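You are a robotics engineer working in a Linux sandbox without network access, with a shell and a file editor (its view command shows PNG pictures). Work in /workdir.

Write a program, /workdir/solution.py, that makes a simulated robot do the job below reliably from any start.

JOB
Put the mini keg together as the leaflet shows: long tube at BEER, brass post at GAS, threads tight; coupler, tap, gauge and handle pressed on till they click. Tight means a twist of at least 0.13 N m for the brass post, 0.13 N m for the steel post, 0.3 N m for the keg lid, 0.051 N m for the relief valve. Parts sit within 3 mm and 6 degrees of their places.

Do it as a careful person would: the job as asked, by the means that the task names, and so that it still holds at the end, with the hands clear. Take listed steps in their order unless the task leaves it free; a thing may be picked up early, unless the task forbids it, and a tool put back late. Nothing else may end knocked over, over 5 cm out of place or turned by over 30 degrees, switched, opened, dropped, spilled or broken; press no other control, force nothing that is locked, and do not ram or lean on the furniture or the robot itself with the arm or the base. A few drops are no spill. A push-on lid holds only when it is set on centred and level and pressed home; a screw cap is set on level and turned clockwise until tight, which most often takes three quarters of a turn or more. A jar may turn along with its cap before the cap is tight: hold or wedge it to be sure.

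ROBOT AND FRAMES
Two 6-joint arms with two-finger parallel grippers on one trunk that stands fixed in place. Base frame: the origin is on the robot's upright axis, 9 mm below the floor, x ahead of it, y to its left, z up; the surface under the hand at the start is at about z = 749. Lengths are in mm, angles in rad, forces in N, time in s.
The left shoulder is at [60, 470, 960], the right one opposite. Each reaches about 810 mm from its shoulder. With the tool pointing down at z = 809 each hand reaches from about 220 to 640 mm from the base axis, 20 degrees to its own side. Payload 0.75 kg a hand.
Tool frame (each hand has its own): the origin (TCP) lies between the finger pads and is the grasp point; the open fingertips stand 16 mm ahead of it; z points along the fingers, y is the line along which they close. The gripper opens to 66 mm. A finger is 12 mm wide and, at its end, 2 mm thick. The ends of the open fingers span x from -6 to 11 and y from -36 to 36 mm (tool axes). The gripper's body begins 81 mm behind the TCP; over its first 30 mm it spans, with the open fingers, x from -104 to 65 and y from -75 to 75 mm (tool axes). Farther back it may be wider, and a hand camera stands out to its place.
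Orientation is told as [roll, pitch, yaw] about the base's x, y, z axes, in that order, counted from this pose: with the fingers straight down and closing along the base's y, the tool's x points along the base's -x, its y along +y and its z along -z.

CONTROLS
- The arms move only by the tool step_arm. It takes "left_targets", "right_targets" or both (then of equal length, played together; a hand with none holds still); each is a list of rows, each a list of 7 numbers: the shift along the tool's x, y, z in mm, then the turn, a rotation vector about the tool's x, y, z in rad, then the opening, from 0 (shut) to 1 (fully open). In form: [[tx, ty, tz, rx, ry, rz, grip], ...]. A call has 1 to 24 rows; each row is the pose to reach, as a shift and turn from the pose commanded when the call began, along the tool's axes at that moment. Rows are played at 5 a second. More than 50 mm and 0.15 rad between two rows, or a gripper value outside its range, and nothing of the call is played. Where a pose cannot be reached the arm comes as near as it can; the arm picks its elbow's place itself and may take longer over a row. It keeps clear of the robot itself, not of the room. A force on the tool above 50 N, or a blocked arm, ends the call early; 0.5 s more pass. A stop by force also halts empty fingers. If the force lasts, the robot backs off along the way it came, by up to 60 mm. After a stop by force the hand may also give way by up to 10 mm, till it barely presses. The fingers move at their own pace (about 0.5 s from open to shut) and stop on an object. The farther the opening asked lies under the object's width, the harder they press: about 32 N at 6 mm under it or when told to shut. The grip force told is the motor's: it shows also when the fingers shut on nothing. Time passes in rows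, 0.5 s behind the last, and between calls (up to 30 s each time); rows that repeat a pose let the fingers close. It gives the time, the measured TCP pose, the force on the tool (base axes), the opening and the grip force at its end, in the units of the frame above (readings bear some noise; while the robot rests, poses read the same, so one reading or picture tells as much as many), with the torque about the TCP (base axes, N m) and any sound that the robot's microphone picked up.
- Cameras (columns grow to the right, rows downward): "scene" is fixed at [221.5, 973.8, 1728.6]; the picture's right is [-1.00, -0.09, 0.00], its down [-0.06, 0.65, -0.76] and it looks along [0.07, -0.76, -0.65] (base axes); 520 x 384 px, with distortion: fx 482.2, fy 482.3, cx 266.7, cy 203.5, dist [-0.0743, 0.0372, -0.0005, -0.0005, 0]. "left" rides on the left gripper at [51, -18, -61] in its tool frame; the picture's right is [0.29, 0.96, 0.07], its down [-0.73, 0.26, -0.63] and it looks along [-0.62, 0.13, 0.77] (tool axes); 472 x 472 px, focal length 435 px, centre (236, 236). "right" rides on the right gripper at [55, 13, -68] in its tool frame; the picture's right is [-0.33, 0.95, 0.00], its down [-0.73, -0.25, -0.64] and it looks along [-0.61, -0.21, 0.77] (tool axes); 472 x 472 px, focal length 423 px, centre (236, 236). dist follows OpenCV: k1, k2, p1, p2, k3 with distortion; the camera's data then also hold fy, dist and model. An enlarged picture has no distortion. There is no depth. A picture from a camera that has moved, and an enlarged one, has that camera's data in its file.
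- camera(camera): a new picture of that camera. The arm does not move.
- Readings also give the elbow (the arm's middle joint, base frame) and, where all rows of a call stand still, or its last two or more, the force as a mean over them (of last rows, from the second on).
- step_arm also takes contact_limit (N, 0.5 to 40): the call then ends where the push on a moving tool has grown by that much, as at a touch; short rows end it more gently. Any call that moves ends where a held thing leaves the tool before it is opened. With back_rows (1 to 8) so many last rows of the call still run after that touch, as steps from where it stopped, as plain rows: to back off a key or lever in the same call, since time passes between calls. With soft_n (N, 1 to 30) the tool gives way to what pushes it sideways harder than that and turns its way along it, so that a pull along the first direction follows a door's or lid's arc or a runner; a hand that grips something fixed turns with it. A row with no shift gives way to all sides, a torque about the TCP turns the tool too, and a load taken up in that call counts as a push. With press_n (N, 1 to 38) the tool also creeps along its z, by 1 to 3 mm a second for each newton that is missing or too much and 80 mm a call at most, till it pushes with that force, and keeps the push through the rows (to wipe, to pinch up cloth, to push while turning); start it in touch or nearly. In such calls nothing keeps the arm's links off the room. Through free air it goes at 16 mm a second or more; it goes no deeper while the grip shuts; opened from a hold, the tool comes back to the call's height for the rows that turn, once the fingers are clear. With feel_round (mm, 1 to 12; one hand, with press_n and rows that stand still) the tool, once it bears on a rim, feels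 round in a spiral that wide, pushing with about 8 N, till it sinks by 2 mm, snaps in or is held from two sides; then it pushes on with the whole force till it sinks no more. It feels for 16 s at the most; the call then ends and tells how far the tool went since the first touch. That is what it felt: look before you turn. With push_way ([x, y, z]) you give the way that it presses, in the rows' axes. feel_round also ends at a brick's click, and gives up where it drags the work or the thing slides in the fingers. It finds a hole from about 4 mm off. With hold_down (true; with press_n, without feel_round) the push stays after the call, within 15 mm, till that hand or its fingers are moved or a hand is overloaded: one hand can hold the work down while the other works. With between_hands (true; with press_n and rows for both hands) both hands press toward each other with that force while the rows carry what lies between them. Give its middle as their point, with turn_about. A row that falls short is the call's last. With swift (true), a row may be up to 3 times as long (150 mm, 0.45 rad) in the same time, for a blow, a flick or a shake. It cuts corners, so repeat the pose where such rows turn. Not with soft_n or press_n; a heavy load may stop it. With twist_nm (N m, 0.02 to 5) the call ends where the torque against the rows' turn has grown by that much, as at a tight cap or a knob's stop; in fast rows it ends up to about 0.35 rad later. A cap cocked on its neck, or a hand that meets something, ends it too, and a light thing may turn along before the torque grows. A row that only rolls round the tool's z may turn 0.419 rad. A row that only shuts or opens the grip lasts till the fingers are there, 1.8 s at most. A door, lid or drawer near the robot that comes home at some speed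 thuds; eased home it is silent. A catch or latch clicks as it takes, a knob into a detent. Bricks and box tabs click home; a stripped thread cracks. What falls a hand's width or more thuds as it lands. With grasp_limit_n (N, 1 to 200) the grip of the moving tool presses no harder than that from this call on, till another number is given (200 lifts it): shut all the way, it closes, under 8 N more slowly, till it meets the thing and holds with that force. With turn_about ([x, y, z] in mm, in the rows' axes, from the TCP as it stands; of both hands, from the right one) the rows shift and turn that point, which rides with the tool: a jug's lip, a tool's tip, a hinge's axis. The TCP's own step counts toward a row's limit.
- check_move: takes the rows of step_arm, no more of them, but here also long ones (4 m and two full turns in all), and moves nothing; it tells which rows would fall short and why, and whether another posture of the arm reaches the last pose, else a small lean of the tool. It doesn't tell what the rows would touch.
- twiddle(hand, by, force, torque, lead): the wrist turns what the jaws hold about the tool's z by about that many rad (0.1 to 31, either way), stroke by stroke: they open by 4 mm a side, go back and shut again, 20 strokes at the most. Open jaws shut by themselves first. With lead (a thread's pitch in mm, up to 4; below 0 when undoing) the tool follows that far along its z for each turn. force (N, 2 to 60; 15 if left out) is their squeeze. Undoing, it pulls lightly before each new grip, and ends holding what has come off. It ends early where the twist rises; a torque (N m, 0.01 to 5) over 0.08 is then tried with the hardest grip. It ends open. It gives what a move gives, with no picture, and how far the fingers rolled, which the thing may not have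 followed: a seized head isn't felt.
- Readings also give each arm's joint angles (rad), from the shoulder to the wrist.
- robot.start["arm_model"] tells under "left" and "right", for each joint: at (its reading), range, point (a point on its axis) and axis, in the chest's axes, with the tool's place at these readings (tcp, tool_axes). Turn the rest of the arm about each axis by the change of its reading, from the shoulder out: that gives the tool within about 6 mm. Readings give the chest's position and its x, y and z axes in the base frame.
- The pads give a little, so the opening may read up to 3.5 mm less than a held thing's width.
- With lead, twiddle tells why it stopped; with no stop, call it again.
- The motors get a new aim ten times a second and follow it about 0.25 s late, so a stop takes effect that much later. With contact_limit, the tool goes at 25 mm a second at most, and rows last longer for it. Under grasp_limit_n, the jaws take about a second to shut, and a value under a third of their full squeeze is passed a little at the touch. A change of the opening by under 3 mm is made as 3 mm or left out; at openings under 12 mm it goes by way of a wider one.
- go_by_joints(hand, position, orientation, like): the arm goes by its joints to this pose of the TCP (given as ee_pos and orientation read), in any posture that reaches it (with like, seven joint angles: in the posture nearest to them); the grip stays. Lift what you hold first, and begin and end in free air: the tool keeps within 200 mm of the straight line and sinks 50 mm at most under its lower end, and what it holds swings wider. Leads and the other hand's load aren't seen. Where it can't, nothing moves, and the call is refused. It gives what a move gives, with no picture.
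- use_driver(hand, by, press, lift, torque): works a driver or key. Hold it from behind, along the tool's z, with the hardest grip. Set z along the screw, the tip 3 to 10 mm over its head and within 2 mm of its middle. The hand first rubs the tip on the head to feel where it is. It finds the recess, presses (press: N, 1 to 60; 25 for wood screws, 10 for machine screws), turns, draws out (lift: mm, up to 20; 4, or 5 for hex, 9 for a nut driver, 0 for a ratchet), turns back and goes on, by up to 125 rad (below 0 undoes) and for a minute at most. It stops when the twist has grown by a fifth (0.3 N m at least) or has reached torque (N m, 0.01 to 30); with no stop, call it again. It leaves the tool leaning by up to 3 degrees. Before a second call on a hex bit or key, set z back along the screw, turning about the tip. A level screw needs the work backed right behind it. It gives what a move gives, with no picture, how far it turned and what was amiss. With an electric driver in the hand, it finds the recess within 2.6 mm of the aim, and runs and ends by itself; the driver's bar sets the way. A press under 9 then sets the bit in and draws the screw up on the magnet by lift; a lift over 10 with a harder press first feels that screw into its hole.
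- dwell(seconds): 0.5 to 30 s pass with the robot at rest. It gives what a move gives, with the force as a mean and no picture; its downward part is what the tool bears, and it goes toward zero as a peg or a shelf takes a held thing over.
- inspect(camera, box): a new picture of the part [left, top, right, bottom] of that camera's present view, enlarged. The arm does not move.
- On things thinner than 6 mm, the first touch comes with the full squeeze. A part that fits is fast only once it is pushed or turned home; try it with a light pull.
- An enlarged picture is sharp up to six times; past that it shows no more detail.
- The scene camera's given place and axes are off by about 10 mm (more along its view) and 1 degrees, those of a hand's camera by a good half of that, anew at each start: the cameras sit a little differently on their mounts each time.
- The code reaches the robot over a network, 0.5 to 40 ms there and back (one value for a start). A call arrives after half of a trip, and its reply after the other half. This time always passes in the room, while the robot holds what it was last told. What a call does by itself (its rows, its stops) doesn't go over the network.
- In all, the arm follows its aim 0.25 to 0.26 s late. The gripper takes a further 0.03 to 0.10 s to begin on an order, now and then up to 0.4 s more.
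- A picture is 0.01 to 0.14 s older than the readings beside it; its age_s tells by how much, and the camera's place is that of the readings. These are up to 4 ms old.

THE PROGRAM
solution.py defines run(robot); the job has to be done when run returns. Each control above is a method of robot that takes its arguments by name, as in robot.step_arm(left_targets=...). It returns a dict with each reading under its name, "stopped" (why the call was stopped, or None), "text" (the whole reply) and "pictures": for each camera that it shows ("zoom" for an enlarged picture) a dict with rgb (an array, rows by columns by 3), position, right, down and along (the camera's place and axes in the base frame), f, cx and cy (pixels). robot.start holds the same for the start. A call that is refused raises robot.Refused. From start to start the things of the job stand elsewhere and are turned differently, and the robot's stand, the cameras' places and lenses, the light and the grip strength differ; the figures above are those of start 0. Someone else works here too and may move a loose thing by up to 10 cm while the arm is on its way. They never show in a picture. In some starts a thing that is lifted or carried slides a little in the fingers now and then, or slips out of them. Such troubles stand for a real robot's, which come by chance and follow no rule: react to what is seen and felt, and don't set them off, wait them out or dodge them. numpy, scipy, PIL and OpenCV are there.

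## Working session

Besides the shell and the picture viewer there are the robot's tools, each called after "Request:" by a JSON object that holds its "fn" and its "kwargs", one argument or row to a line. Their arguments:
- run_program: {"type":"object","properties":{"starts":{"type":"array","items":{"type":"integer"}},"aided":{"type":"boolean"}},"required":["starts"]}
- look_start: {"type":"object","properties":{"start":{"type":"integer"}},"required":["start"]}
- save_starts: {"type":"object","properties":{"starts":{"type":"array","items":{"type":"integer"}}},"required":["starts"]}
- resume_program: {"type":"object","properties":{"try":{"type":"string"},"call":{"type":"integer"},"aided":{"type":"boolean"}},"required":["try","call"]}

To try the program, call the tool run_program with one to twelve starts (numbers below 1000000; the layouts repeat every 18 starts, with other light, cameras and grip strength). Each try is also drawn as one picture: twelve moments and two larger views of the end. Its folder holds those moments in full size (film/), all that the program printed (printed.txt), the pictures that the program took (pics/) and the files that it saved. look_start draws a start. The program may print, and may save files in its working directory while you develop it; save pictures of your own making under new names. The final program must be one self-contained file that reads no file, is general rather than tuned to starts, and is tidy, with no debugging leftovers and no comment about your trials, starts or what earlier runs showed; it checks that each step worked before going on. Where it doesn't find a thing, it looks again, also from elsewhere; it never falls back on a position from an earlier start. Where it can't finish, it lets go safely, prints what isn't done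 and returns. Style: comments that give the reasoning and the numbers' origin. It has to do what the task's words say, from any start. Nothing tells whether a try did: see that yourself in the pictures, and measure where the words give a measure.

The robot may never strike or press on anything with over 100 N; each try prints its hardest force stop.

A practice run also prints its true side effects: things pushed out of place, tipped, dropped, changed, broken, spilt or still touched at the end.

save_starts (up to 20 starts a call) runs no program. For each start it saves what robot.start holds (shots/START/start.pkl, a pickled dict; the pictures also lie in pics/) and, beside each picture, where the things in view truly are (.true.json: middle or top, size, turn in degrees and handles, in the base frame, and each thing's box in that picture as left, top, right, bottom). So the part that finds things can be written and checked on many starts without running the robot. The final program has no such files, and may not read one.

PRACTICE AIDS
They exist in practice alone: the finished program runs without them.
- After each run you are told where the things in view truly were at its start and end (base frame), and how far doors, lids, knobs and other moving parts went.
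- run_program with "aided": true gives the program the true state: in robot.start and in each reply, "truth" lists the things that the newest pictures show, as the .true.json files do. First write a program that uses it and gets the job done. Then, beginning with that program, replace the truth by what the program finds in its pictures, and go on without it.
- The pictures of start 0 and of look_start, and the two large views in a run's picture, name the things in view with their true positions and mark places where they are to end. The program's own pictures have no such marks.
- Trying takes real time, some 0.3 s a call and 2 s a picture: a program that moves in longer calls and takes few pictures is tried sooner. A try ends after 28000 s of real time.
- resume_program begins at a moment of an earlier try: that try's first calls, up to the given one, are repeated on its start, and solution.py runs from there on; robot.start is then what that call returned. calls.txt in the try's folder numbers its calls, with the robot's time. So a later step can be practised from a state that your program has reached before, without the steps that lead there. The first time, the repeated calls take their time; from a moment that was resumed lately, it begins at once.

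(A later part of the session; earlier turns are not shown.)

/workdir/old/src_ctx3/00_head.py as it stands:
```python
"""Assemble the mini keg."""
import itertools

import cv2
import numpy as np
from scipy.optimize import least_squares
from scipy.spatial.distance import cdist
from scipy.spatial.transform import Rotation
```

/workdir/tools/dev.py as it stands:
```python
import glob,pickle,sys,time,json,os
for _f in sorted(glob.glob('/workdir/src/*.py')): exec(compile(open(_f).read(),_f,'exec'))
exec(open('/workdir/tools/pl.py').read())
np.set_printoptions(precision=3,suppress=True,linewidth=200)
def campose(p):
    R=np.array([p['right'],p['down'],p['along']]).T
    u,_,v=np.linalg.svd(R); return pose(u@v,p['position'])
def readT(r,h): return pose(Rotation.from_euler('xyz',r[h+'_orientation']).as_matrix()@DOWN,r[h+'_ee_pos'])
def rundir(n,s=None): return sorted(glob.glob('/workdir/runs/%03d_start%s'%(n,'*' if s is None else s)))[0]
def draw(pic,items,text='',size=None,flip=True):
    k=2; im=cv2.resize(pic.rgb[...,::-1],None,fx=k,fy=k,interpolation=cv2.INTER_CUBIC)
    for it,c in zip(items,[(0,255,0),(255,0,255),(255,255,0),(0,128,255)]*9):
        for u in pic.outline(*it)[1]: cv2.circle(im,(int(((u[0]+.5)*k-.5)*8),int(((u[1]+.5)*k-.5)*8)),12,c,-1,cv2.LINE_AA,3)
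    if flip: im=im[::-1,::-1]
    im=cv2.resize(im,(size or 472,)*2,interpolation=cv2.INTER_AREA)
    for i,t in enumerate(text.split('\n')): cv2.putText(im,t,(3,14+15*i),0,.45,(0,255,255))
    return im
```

```bash
cd /workdir && grep -E "=====|plan|TROUBLE|stroke|on seat|stand|sits|>>" runs/035_start7/log.txt | cut -c1-150 | head -100
```

```text
#188 361 stand [290.     50.    895.526] 0.262 0.528 1.4564853953022263 []
#190 362 ===== short tube
#190 362 stand [290.     50.    895.526] 0.262 0.528 1.4564853953022263 []
#194 370 plan short tube left 1.709 True tilt 0.873 8.498 [390.314  45.929 889.921] 1.0
#210 391   sits [ 0.665 26.957  0.006 -2.886]
#224 400   sits [ 0.659 13.453  0.013 -2.876]
#238 409   sits [ 0.475 14.315  0.003 -2.879]
#247 414   sits [ 0.157 -6.217  0.008 -2.875]
#257 424   on seat short tube 0.767 94.174 1.0 [  0.316 -31.862   0.003  -2.875]
#259 426 ===== long tube
#259 426 stand [290.     50.    895.526] 0.262 0.531 1.4704103399020807 []
#264 439 plan long tube left 1.573 True tilt 1.396 8.498 [250.314  33.783 784.534] 1.0
#279 460   sits [ 1.321 25.538  0.003  2.1  ]
#291 466   sits [ 0.468 13.572  0.002  2.094]
#305 475   sits [  0.539 -99.871   0.01    2.098]
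#315 487   on seat long tube 0.734 73.768 1.0 [   0.258 -129.99     0.001    2.098]
#317 489 ===== poppet
#317 489 stand [290.     50.    895.526] 0.262 0.531 1.4743045924730072 []
#322 502 plan poppet left 1.813 True tilt 0.175 11.772 [390.438  45.52  903.935] 1.0
#337 519   sits [ 1.809 29.149  0.008  2.356]
#345 523   sits [ 0.514 15.004  0.007  2.357]
#353 527   sits [0.359 7.156 0.007 2.359]
#363 542   on seat poppet 0.684 139.74 0.864 [0.607 7.209 0.005 2.359]
#365 544 ===== poppet
#365 544 stand [290.     50.    895.526] 0.262 0.53 1.4708915998655179 []
#370 555 plan poppet left 1.664 True tilt 0.0 11.772 [250.215  33.501 903.935] 1.0
#385 573   sits [ 3.03  30.762  0.014  2.364]
#395 579   sits [ 0.276 15.802  0.006  2.359]
#403 583   sits [1.036 6.876 0.005 2.36 ]
#413 593   on seat poppet 0.614 141.537 0.88 [0.915 7.298 0.006 2.36 ]
#415 595 ===== brass post
#415 595 stand [290.     50.    895.526] 0.262 0.531 1.4691413553764903 []
#420 607 plan brass post left 1.598 True tilt 0.349 20.517 [390.545  45.786 902.926] 1.0
#422 611 TROUBLE the brass post is no longer where it was 
#424 615 stand [290.     50.    895.526] 0.262 0.53 1.4685937335862127 []
#496 740 plan brass post left 1.677 True tilt 0.698 20.517 [390.736  45.654 902.926] 1.0
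#513 762   sits [ 2.43  45.248  0.01  -2.885]
#513 762   on seat poppet 0.62 70.964 0.823 [0.466 6.805 0.015 2.359]
#525 769   sits [ 0.2   36.254  0.003 -2.876]
#525 769   on seat poppet 0.574 68.246 0.766 [0.502 6.955 0.01  2.359]
#537 776   sits [ 0.124  6.535  0.008 -2.863]
#549 791   on seat brass post 0.73 354.036 0.813 [ 0.053  6.593  0.006 -2.875]
#560 813 stroke brass post False False 2.894 0.01 [ 0.207 -0.124 -0.047]
#563 816 TROUBLE the left arm does not reach the work 
#566 820 stand [290.     50.    895.526] 0.262 0.529 1.4710014407853587 []
#573 829   on seat brass post 0.701 354.455 0.86 [ 0.121  5.353  0.005 -2.318]
#582 856 stroke brass post False False 2.895 -0.01 [-0.668 -1.82  -0.548]
#585 858 TROUBLE the left arm does not reach the work 
#588 862 stand [290.     50.    895.526] 0.262 0.517 1.381950801220571 []
#595 871   on seat brass post 0.698 350.889 0.839 [ 0.119  4.139  0.005 -1.819]
#606 900 stroke brass post False False 2.897 0.01 [ 0.426 -1.383 -3.575]
#609 902 TROUBLE the left arm does not reach the work 
#612 906 stand [290.     50.    895.526] 0.262 0.508 1.3324381118723407 []
#619 914   on seat brass post 0.698 350.234 0.867 [ 0.107  2.927  0.005 -2.274]
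#630 940   >> step_arm stopped in row 5 (left hand): the torque grew by the amount asked; the commanded pose is now the measured one {'stopped in row 
#636 945 stroke brass post True True -1.619 0.47 [-1.593 -0.868 -3.033]
#644 955   on seat brass post 0.674 346.455 0.852 [ 0.03   2.724  0.002 -2.174]
#646 956 ===== steel post
#646 956 stand [290.     50.    895.526] 0.262 0.507 1.3288878579930197 []
#651 969 plan steel post left 1.751 True tilt 1.222 20.517 [250.472  34.536 902.926] 1.0
#667 992   sits [ 1.962 48.427  0.018  2.887]
#667 992   on seat poppet 0.621 142.915 0.925 [0.901 7.125 0.014 2.36 ]
#675 996   sits [ 0.417 35.738  0.005  2.878]
#675 996   on seat poppet 0.48 156.194 0.798 [0.85  7.254 0.013 2.36 ]
#687 1003   sits [0.169 6.657 0.01  2.869]
#697 1016   on seat steel post 0.606 354.122 0.976 [0.07  6.629 0.007 2.86 ]
#706 1040 stroke steel post False False 2.899 0.01 [ 0.785 -0.917 -4.03 ]
#709 1042 TROUBLE the left arm does not reach the work 
#712 1046 stand [290.     50.    895.526] 0.262 0.508 1.3185674066546285 []
#718 1053   on seat steel post 0.665 356.654 1.0 [0.053 5.47  0.003 2.375]
#730 1080 stroke steel post False False 2.895 0.0 [ 0.783 -1.96  -4.034]
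#733 1082 TROUBLE the left arm does not reach the work 
#736 1087 stand [290.     50.    895.526] 0.262 0.507 1.2962143059712274 []
#742 1093   on seat steel post 0.644 353.649 0.973 [0.039 4.246 0.003 1.893]
#756 1123 stroke steel post False False 2.896 0.04 [ 0.742 -1.174 -4.065]
#759 1126 TROUBLE the left arm does not reach the work 
#762 1130 stand [290.     50.    895.526] 0.262 0.512 1.3140301608780072 []
#768 1136   on seat steel post 0.668 353.332 1.0 [0.065 3.031 0.001 1.372]
#780 1160   >> step_arm stopped in row 5 (left hand): the torque grew by the amount asked; the commanded pose is now the measured one {'stopped in row
#784 1164 stroke steel post True True -1.799 0.4 [-1.114 -0.734 -2.614]
#792 1172   on seat steel post 0.663 341.11 0.95 [0.05  2.803 0.004 1.465]
#794 1174 ===== seal
#794 1174 stand [290.     50.    895.526] 0.262 0.509 1.298888490814896 []
#799 1184 plan seal right 2.994 True tilt 0.175 62.223 [319.298  43.663 911.222] 1.0
#812 1201   sits [ 1.222 33.825  0.029  2.882]
#824 1210   sits [ 0.337 18.924  0.009  2.88 ]
#831 1215   sits [ 1.004 13.142  0.19   2.885]
#840 1229   on seat seal 0.675 290.819 0.857 [ 2.71  10.52   0.394  0.05 ]
#861 1255   on seat seal 0.498 242.245 0.536 [ 4.659  7.66   0.405 -0.044]
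#861 1255 TROUBLE the seal does not sit on its seat 
#864 1264 stand [290.     50.    895.526] 0.262 1.708 1.3012314858313947 ['seal']
#864 1264 plan seal left 1.843 True tilt 0.0 62.223 [318.998  43.224 911.222] 1.0
#873 1276   >> step_arm stopped in row 6 (left hand): the held thing left the tool; the commanded pose is now the measured one {'stopped in row 6 (lef
#873 1276 TROUBLE the left arm was stopped: stopped in row 6 (left hand): the held thing left the tool; the commanded pose is now the measured one 
#878 1285 plan seal left 2.88 True tilt 0.006 56.8 [318.427  45.818 911.222] 1.0
#885 1296   sits [ 5.928 35.62   0.118  0.536]
#893 1302   sits [ 2.688 19.879  0.024  0.516]
#901 1307   sits [ 0.49  19.64   0.013  0.53 ]
#908 1312   sits [ 1.198 10.55   0.007  0.527]
#917 1323   on seat seal 0.438 197.422 0.605 [ 4.818  6.429  0.337 -0.054]
```

```bash
cd /workdir && awk -F'[# ]' '($2>=418&&$2<=430)||($2>=630&&$2<=635)||($2>=780&&$2<=783)||($2>=824&&$2<=856)' runs/035_start7/log.txt | grep -vE "  keg|stand" | cut -c1-150; python3 tools/pics.py 35 5 240 419-422 823-824 830-831 839-840 860-861
```

```text
#420 607 examine brass post 0.555 [0.652 0.633 0.825] [ 0.901 -0.181 -0.303] [ 0.002 -0.001  1.   ]
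#420 607 plan brass post left 1.598 True tilt 0.349 20.517 [390.545  45.786 902.926] 1.0
#422 611 relook 0.005 151.048 [-0.063  0.039 -0.001 -0.    -0.    -0.   ]
#422 611 TROUBLE the brass post is no longer where it was 
#428 623 examine brass post 0.0 0 [0. 0. 0.] [ 0.002 -0.001  1.   ]
#630 940   >> step_arm stopped in row 5 (left hand): the torque grew by the amount asked; the commanded pose is now the measured one {'stopped in row 
#633 943    tighten 1 [ 0.1    0.    -0.    -0.    -0.    -0.024] [-0.6  1.8  2.8] 0.14 19.0
#634 944    tighten 2 [ 0.199  0.101 -0.    -0.001 -0.    -0.057] [ 1.3 -1.9  4.5] 0.26 19.0
#635 944    tighten 3 [ 0.3   -0.    -0.097 -0.002  0.001 -0.095] [-1.5  1.2  5.4] 0.39 19.0
#780 1160   >> step_arm stopped in row 5 (left hand): the torque grew by the amount asked; the commanded pose is now the measured one {'stopped in row
#783 1163    tighten 1 [-0.098 -0.099 -0.001  0.001 -0.001 -0.012] [-0.7  1.7  3.7] 0.44 19.0
#824 1210   in hand 0.364 376.357 0.798 [-0.312 -0.325 -1.035 -0.    -0.007 -0.001] [ 0.15   0.258 18.924]
#824 1210   sits [ 0.337 18.924  0.009  2.88 ]
#825 1213    lower [-0.02   0.322  0.587] 0.521 [1.  2.3 1.9]
#826 1214    lower [-0.126  0.874 -0.58 ] -1.479 [-1.3 -2.2  3. ]
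#827 1215    lower [-0.125  0.775 -0.781] -3.479 [0.4 3.  6.9]
#831 1215   in hand 0.439 365.95 0.713 [-0.283 -0.956 -0.181 -0.174 -0.084  0.   ] [ 0.552  0.275 13.142]
#831 1215   sits [ 1.004 13.142  0.19   2.885]
#840 1229   on seat seal 0.675 290.819 0.857 [ 2.71  10.52   0.394  0.05 ]
#840 1229 push seal left 0.735 0.0 [-1.042  0.549  1.25   0.01   1.337  1.964]
#846 1240    aim [ 0.582 -1.308  1.772]
#848 1242    aim [-0.072  0.67  -0.135]
#850 1244    aim [-0.306  0.124 -0.233]
#851 1244    lower [ 0.488  0.067 13.678] 14.767 [ 0.7 -0.6  1.3]
#852 1245    lower [ 0.189 -0.031  8.086] 8.678 [ 0.8 -1.6  2.2]
#853 1246    lower [0.291 0.142 2.592] 3.086 [ 0.2 -1.1  1.8]
#854 1247    lower [ 0.221  0.352 -0.102] 0.0 [-0.1 -1.1  5.8]
10
```

View /tmp/m.png

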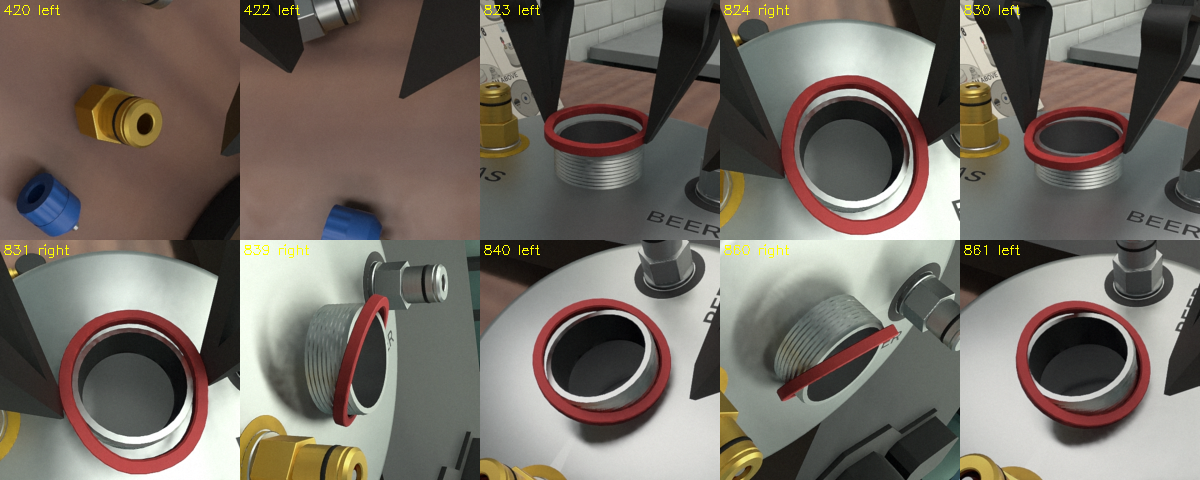

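```bash
cd /workdir && wc -l src/* && ls runs | tail -20
```

```text
    12 src/00_head.py
    92 src/10_geometry.py
   168 src/20_solids.py
   113 src/25_parts.py
   184 src/30_picture.py
   104 src/35_chain.py
   127 src/40_room.py
   306 src/45_arm.py
   113 src/50_calibration.py
   112 src/55_recognise.py
   138 src/57_survey.py
   172 src/60_grasps.py
   197 src/62_looking.py
   198 src/65_handling.py
    91 src/70_setting.py
   134 src/72_fastening.py
    65 src/75_keg.py
    91 src/80_job.py
  2417 total
032_start0
032_start1
032_start2
032_start3
032_start4
032_start5
032_start6
032_start7
032_start8
033_start3
033_start7
034_start0
034_start1
034_start2
034_start4
034_start5
034_start6
034_start8
034_start9
035_start7
```

```bash
cd /workdir && cat src/00_head.py src/10_geometry.py src/25_parts.py src/40_room.py
```

```text
"""Assemble the mini keg."""
import collections
import contextlib
import functools
import itertools

import cv2
import numpy as np
from scipy import ndimage
from scipy.optimize import least_squares, linear_sum_assignment
from scipy.spatial.distance import cdist
from scipy.spatial.transform import Rotation
# ---------------------------------------------------------------------------
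# Rigid-body helpers. A pose is a 4x4 matrix; lengths are mm, angles rad.
# ---------------------------------------------------------------------------
EX, EY, EZ = np.eye(3)
DOWN = np.diag([-1.0, 1.0, -1.0])  # the tool's axes at orientation [0, 0, 0]


def norm(v):
    return np.linalg.norm(v, axis=-1)


def unit(v):
    v = np.asarray(v, float)
    return v / np.maximum(norm(v), 1e-12)[..., None]


def wrap(angle):
    return (angle + np.pi) % (2 * np.pi) - np.pi


def heading(v):
    return np.arctan2(v[1], v[0])


def rot(vector):
    return cv2.Rodrigues(np.array(vector, float))[0]


def rotvec(R):
    return Rotation.from_matrix(R[..., :3, :3]).as_rotvec()


def rx(angle):
    return rot(EX * angle)


def ry(angle):
    return rot(EY * angle)


def rz(angle):
    return rot(EZ * angle)


def angle_between(a, b):
    return np.arctan2(norm(np.cross(a, b)), np.dot(a, b))


def swing(a, b):
    """The smallest rotation that takes direction a to direction b."""
    return rot(unit(np.cross(a, b)) * angle_between(a, b))


def pose(R=np.eye(3), p=(0, 0, 0)):
    T = np.eye(4)
    T[:3, :3], T[:3, 3] = R, p
    return T


def at(x, y, z):
    return pose(p=(x, y, z))


def inv(T):
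    return pose(T[:3, :3].T, -T[:3, :3].T @ T[:3, 3])


def apply(T, points):
    return np.asarray(points, float) @ T[:3, :3].T + T[:3, 3]


def shifted(T, shift):
    return pose(T[:3, :3], T[:3, 3] + shift)


def nudged(T, step):
    """T shifted by step[:3] and turned about its own origin by step[3:]."""
    return pose(rot(step[3:]) @ T[:3, :3], T[:3, 3] + step[:3])


def difference(A, B):
    """The step for which nudged(B, step) is A."""
    return np.concatenate([(A - B)[..., :3, 3], rotvec(A[..., :3, :3] @ np.swapaxes(B[..., :3, :3], -1, -2))], -1)


def lever(arm):
    """Turns a step of a pose into the step of a point that is fixed to it by that arm."""
    return np.block([[np.eye(3), np.cross(arm, np.eye(3))], [np.zeros((3, 3)), np.eye(3)]])


def turned_about(T, R, point):
    return pose(R @ T[:3, :3], point + R @ (T[:3, 3] - point))
# ---------------------------------------------------------------------------
# The parts, measured in close-up pictures of the smallest kit. All parts of a
# kit share one scale, which the calibration finds. A part's origin is the middle
# of the end that goes on first, and its z points up once it is fitted. Barb,
# spout and dial point along -y. The keg's origin is the middle of its top face,
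# and its x points from GAS to BEER.
# ---------------------------------------------------------------------------
PORT, KEG_HEIGHT, KEG_RADIUS = 62.8, 143.6, 91.9


def rod(start, end, radius, rim, colour):
    way = np.subtract(end, start)
    rows = [(radius, 0, 0, colour), (radius, norm(way), rim, colour), (0, norm(way), 0, colour)]
    return Solid(rows, pose(swing(EZ, unit(way)), start))


def port_shape(x, colour):
    return Solid([(17.57, 0, 1, colour), (12.83, 0, 0.4, "steel"), (12.83, 1.7, 0, "steel"), (12.33, 2.2, 0.4, "steel"),
                  (6.85, 2.2, 0, "steel"), (6.85, 10.28, 0, "steel"), (5.95, 11.18, 0.3, "steel"),
                  (4.24, 11.18, 1, "hole"), (4.24, 0, 0, "hole")], at(x, 0, 0))


def tube_shape(length):
    return [Solid([(0, 0, 0, "steel"), (3.79, 0, 0.5, "steel"), (3.79, length - 1.93, 0, "steel"),
                   (6.485, length - 1.93, 0.5, "steel"), (6.485, length, 1, "steel"), (3.4, length, 0.6, "hole"),
                   (3.4, length - 9, 0, "hole")])]


def post_shape(metal):
    return [Solid([(7.47, 0, 0, metal), (10.5, 0, 0.7, metal), (10.5, 13.24, 0.7, metal), (9.14, 13.24, 0, metal)], sides=6),
            Solid([(7.47, 8, 0, "hole"), (7.47, 0, 1, metal), (9.14, 0, 0, metal), (9.14, 13.24, 0.3, metal),
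                   (9.14, 23.14, 1, "black"), (9.14, 24.86, 1, metal), (9.14, 30.38, 0, metal), (7.87, 31.55, 0.3, metal),
                   (4.18, 31.55, 0.7, "hole"), (4.18, 27, 0, "hole")])]


def socket_body(colour):
    return Solid([(10.78, 15, 0, "hole"), (10.78, 0, 1, colour), (15.1, 0, 0.7, colour), (15.1, 11.48, 0.5, colour),
                  (13.23, 11.48, 0, colour), (13.23, 18.78, 0.3, colour), (13.23, 40.18, 0.3, colour),
                  (10.46, 43.09, 0.3, colour), (3.75, 43.09, 0.3, "steel"), (3.75, 53, 0, "steel"),
                  (3.15, 53.64, 0.4, "steel"), (0, 53.64, 0, "steel")])


SHAPES = {
    "keg": [Solid([(0, -KEG_HEIGHT, 0, "black"), (90.4, -KEG_HEIGHT, 0, "black"), (KEG_RADIUS, -142.1, 0, "black"),
                   (KEG_RADIUS, -122.6, 0, "black"), (90.26, -121.6, 0.5, "steel")]
                  + [(80.81 + 9.45 * np.cos(a), 9.45 * (np.sin(a) - 1), 0, "steel") for a in np.linspace(0, np.pi / 2, 6)]
                  + [(22.69, 0, 0, "steel"), (22.69, 15.97, 0, "steel"), (21.93, 16.87, 0.4, "steel"),
                     (19.72, 16.87, 1, "hole"), (19.72, 0, 0, "hole")]),
            port_shape(-PORT, "yellow"), port_shape(PORT, "black")],
    "short tube": tube_shape(44.89),
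    "long tube": tube_shape(143.2),
    "poppet": [Solid([(0, 0, 0, "steel"), (1.3, 0, 0, "steel"), (2.3, 1, 0.3, "steel"), (2.3, 5.55, 0, "steel"),
                      (4.7, 5.55, 0, "steel"), (5.25, 6.1, 0.3, "steel"), (5.25, 8.05, 0.3, "steel"), (5.2, 19.45, 1, "red"),
                      (5.2, 21.39, 0.2, "red"), (3.6, 23.1, 0, "red"), (2.9, 23.1, 1, "steel"), (2, 25.87, 0.4, "steel"),
                      (0, 25.87, 0, "steel")])],
    "brass post": post_shape("brass"),
    "steel post": post_shape("steel"),
    "seal": [Solid([(23.72, 0.3, 0, "red"), (24, 0, 0, "red"), (27.45, 0, 0, "red"), (27.75, 0.3, 0, "red"),
                    (27.75, 4.45, 0, "red"), (27.45, 4.75, 0.3, "red"), (24, 4.75, 0.3, "red"), (23.72, 4.45, 0, "red"),
                    (23.72, 0.3, 0, "red"), (24, 0, 0, "red")])],
    "lid": [Solid([(23, 0, 0, "steel"), (27.8, 0, 0.5, "steel"), (27.8, 14.79, 1, "steel"), (26.2, 17.02, 1, "steel"),
                   (3.78, 17.02, 0, "steel"), (3.78, 23.2, 0, "steel"), (3.1, 23.95, 0.3, "steel"), (0, 23.95, 0, "steel")])],
    "valve": [Solid([(4.2, 6, 0, "hole"), (4.2, 0, 1, "blue"), (8.95, 0, 0.7, "blue"), (9.03, 8.3, 0.2, "blue"),
                     (9.03, 16.01, 0.5, "blue"), (5.62, 19.98, 0.5, "blue"), (1.68, 19.98, 0.7, "steel"),
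                     (1.68, 24.92, 0.4, "steel"), (0, 24.92, 0, "steel")])],
    "coupler": [socket_body("grey"), rod((0, -12, 31.46), (0, -28.64, 31.46), 4.35, 0.5, "steel")],
    "tap": [socket_body("black"), rod((0, -12, 32.63), (0, -36.78, 32.63), 3.82, 0, "steel"),
            rod((0, -36.78, 32.63), (0, -44.23, 18.09), 3.82, 0.5, "steel")],
    "gauge": [Solid([(4.4, 8, 0, "hole"), (4.4, 0, 1, "brass"), (8.19, 0, 0.7, "brass"), (8.19, 11.06, 0.7, "brass"),
                     (5.82, 11.06, 0, "brass"), (5.82, 16, 0, "brass")]),
              Solid([(0, -8.57, 0, "black"), (17.21, -8.57, 0.4, "black"), (19.1, -6.68, 0.4, "black"),
                     (19.1, 8.57, 1, "white"), (0, 8.57, 0, "white")], pose(rx(np.pi / 2), (0, 0, 34.54)))],
    "handle": [Solid([(4.2, 8, 0, "hole"), (4.2, 0, 1, "steel"), (8.15, 0, 0.7, "steel"), (8.15, 11.03, 1, "wood"),
                      (11.5, 55.51, 0, "wood"), (10.49, 60.23, 0.2, "wood"), (6.84, 62.93, 0.2, "wood"),
                      (0, 62.93, 0, "wood")])],
    "rack": [box(199.7, 57, 28.5)],
    "board": [box(209.1, 66.6, 9.5), box(65, 4.7, 17, -66, 10.5), box(65, 4.7, 17, -66, -10.5),
              rod((10, 0, 9.5), (10, 0, 19), 3.8, 1, "wood"), rod((76, 0, 9.5), (76, 0, 19), 3.8, 1, "wood")],
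}
SLOTS = (-78, -26, 26, 78)  # the rack's holes
RACKED = {"short tube": 4, "long tube": 4, "poppet": 23}  # how high over the table these stand in them

# How a part can rest: its axis' tilt from upright and its spin about that axis, in degrees.
RESTS = {
    "short tube": [(0, 0), (86.4, 0), (180, 0)], "long tube": [(0, 0), (88.9, 0)], "poppet": [(0, 0), (90, 0)],
    "brass post": [(0, 0), (90, 0), (180, 0)], "steel post": [(0, 0), (90, 0), (180, 0)], "seal": [(0, 0)], "lid": [(0, 0)],
    "valve": [(0, 0), (90, 0)], "coupler": [(0, 0), (93.4, 20), (93.4, 160)], "tap": [(0, 0), (93.8, 14), (93.8, 166)],
    "gauge": [(0, 0), (90, 90), (90, -90)], "handle": [(0, 0), (86.4, 0)],
}
# Where the fingers may pinch a part: height on its axis and the width there.
PINCHES = {
    "short tube": [(34, 7.58), (27, 7.58)], "long tube": [(122, 7.58)], "poppet": [(17, 10.5)],
    "brass post": [(23.5, 18.3)], "steel post": [(23.5, 18.3)], "seal": [(4.5, 55.5)], "lid": [(9, 55.6)],
    "valve": [(11, 18.05)], "coupler": [(34, 26.45), (26, 26.45), (19.5, 26.45), (7, 30.2)],
    "tap": [(34, 26.45), (26, 26.45), (19.5, 26.45), (7, 30.2)], "gauge": [(34.5, 38.2), (34.5, 17.14)],
    "handle": [(35, 20.3)],
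}
POINTED = ("coupler", "tap", "gauge")  # the parts whose spin shows in the leaflet's view from above
TOPPLY = ("long tube", "poppet")  # these do not stand by themselves

# The leaflet's steps. Each seat has its x on the keg and three heights of the part's origin over the keg's top: where
# it first meets its seat, where the fingers let it go, and where it ends once it has dropped, been screwed or clicked.
Seat = collections.namedtuple("Seat", "name x entry loose home")
SEATS = [Seat("short tube", -PORT, 11.2, -5, -31.8), Seat("long tube", PORT, 11.2, -99, -130.1),
         Seat("poppet", -PORT, 13.1, 7.5, 7.5), Seat("poppet", PORT, 13.1, 7.5, 7.5),
         Seat("brass post", -PORT, 33.5, 6.6, 2.3), Seat("steel post", PORT, 33.5, 6.6, 2.3),
         Seat("seal", 0, 16.9, 14, 0), Seat("lid", 0, 16.9, 9.5, 4.4), Seat("valve", 0, 28.4, 26.2, 21.4),
         Seat("coupler", -PORT, 34, 17.1, 16.3), Seat("tap", PORT, 34, 17.1, 16.3),
         Seat("gauge", -PORT, 70, 60, 59.4), Seat("handle", PORT, 70, 60, 59.4)]
# Threads: the twist that the job asks for (N m), the fingertips' height on the part, and the squeeze (N) for running it down.
THREADS = {"brass post": (0.13, 16, 10), "steel post": (0.13, 16, 10), "lid": (0.3, 5, 12), "valve": (0.051, 5, 7)}
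# Push fits: the height of the face that the fingertips press on, and how far they are open there, to clear a stud.
PUSHES = {"coupler": (43.09, 13), "tap": (43.09, 13), "gauge": (53.64, 4), "handle": (62.93, 3)}
# ---------------------------------------------------------------------------
# What stands on the table, and how far an arm is from it.
# ---------------------------------------------------------------------------
STAND = 185.0  # the robot's own platform reaches this far ahead, as check_move shows


class Trouble(Exception):
    """A step did not work."""


class Lost(Trouble):
    """A part is not in the fingers as it should be."""


class Unreachable(Trouble):
    """No grasp brings a part to where it should go."""


class Thing:
    """A part or an obstacle. While a hand holds it, in_hand is its pose in that tool's frame."""

    def __init__(self, name, shape, T=np.eye(4)):
        self.name, self.shape, self.T = name, shape, T
        self.in_hand = None
        self.extent = max(solid.extent for solid in shape)

    @property
    def place(self):
        return self.T[:3, 3]

    def distance(self, points):
        local = apply(inv(self.T), points)
        return np.min([solid.distance(local) for solid in self.shape], axis=0)


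def sized(name, scale):
    return placed(SHAPES[name], np.eye(4), scale)


class Part(Thing):
    def __init__(self, seat, scale):
        super().__init__(seat.name, sized(seat.name, scale))
        self.seat = seat
        self.clicked = self.done = False
        self.skin, self.normals, self.colours = map(np.concatenate, zip(*[solid.surface(1.2) for solid in self.shape]))
        self.length = self.skin[:, 2].max()
        self.middle = EZ * self.length / 2
        self.shunned = []  # the arms and grasps that failed to pick it up
        self.perched = False  # whether it was just seen sitting wrongly on its seat
        # Points on the rims and along the axis stand for the part when it is carried past things.
        around = spins(EZ, np.arange(8) * np.pi / 4)[..., 0]
        points = np.vstack([apply(solid.frame, np.vstack([around * r + EZ * z for r, z in zip(solid.r, solid.z)]
                                                         + [EZ * z for z in np.arange(solid.z.min(), solid.z.max(), 15)]))
                            for solid in self.shape])
        points = points[np.unique(np.round(points / 4), axis=0, return_index=True)[1]]
        self.balls = np.c_[points, np.zeros(len(points))]
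        # Its resting poses on the level z = 0, with the middle of its axis over the origin.
        turns = [ry(tilt) @ rz(spin) for tilt, spin in np.radians(RESTS[self.name])]
        self.rests = [pose(R, [-R[0, 2] * self.length / 2, 0, -(self.skin @ R[2]).min()]) for R in turns]

    @property
    def centre(self):
        return apply(self.T, self.middle)


class Room:
    def __init__(self):
        self.table = 760.0  # the highest that the task allows, till the calibration has measured it
        self.scale = 1.07  # the middle of the kits' sizes, likewise
        self.things = [Thing("stand", [box(400, 1600, 140)], at(STAND - 205, 0, 700))]
        self.keg = Thing("keg", sized("keg", self.scale), at(450, 0, 749 + KEG_HEIGHT * self.scale))  # till it is seen
        self.things.append(self.keg)
        # What may stand on a table that has not been surveyed: parts up to the long tube's height, and the leaflet behind.
        self.unknown = [Thing("parts", [box(700, 1500, 190)], at(540, 0, 760)), Thing("far", [box(300, 1500, 290)], at(760, 0, 760))]
        self.arms = []
        self.holders = []  # the rack and the drying board
        self.parts = []  # in the leaflet's order; those whose places are known are also among the things
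        self.fitted = []  # the parts that are on their seats
        self.top = self.backdrop = None  # where the table's top is, and what stands behind it
        self.at_work = None  # the part that is being fitted
        self.chance = np.random.default_rng(0)

    @property
    def loose(self):
        return [part for part in self.parts if part not in self.fitted]

    @contextlib.contextmanager
    def unsurveyed(self):
        """Keep the arms high for a while."""
        self.things += self.unknown
        try:
            yield
        finally:
            self.forget(*self.unknown)

    def forget(self, *things):
        self.things = [thing for thing in self.things if thing not in things]

    def seat_pose(self, seat, height):
        return self.keg.T @ at(seat.x * self.scale, 0, height * self.scale)

    def move_keg(self, T):
        for thing in self.fitted:
            thing.T = T @ inv(self.keg.T) @ thing.T
        self.keg.T = T

    def clearance(self, balls, ignore=(), enough=60.0):
        """For each set of balls, the smallest distance to the table and to what is not in a hand."""
        gaps = np.minimum(balls[..., 2] - balls[..., 3] - self.table, enough) if "table" not in ignore else (
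            np.full(balls.shape[:-1], enough))
        for thing in self.things:
            if thing.in_hand is None and thing not in ignore:
                near = norm(balls[..., :3] - thing.place) - balls[..., 3] < thing.extent + enough
                if near.any():
                    gaps[near] = np.minimum(gaps[near], thing.distance(balls[near][:, :3]) - balls[near][:, 3])
        return gaps.min(-1)

    def solids(self, point, ignore=()):
        """The solids, in the base frame, that may hide what a camera looks for near the point."""
        return [solid.placed(thing.T) for thing in self.things if thing not in ignore and thing.name in SHAPES
                and (thing is self.keg or thing.distance(point) < 70) for solid in thing.shape]


def carried(balls, T):
    """The balls at each of the poses T."""
    points = balls[..., :3] @ np.swapaxes(T[..., :3, :3], -1, -2) + T[..., None, :3, 3]
    return np.concatenate([points, np.broadcast_to(balls[..., 3:], points.shape[:-1] + (1,))], -1)
```

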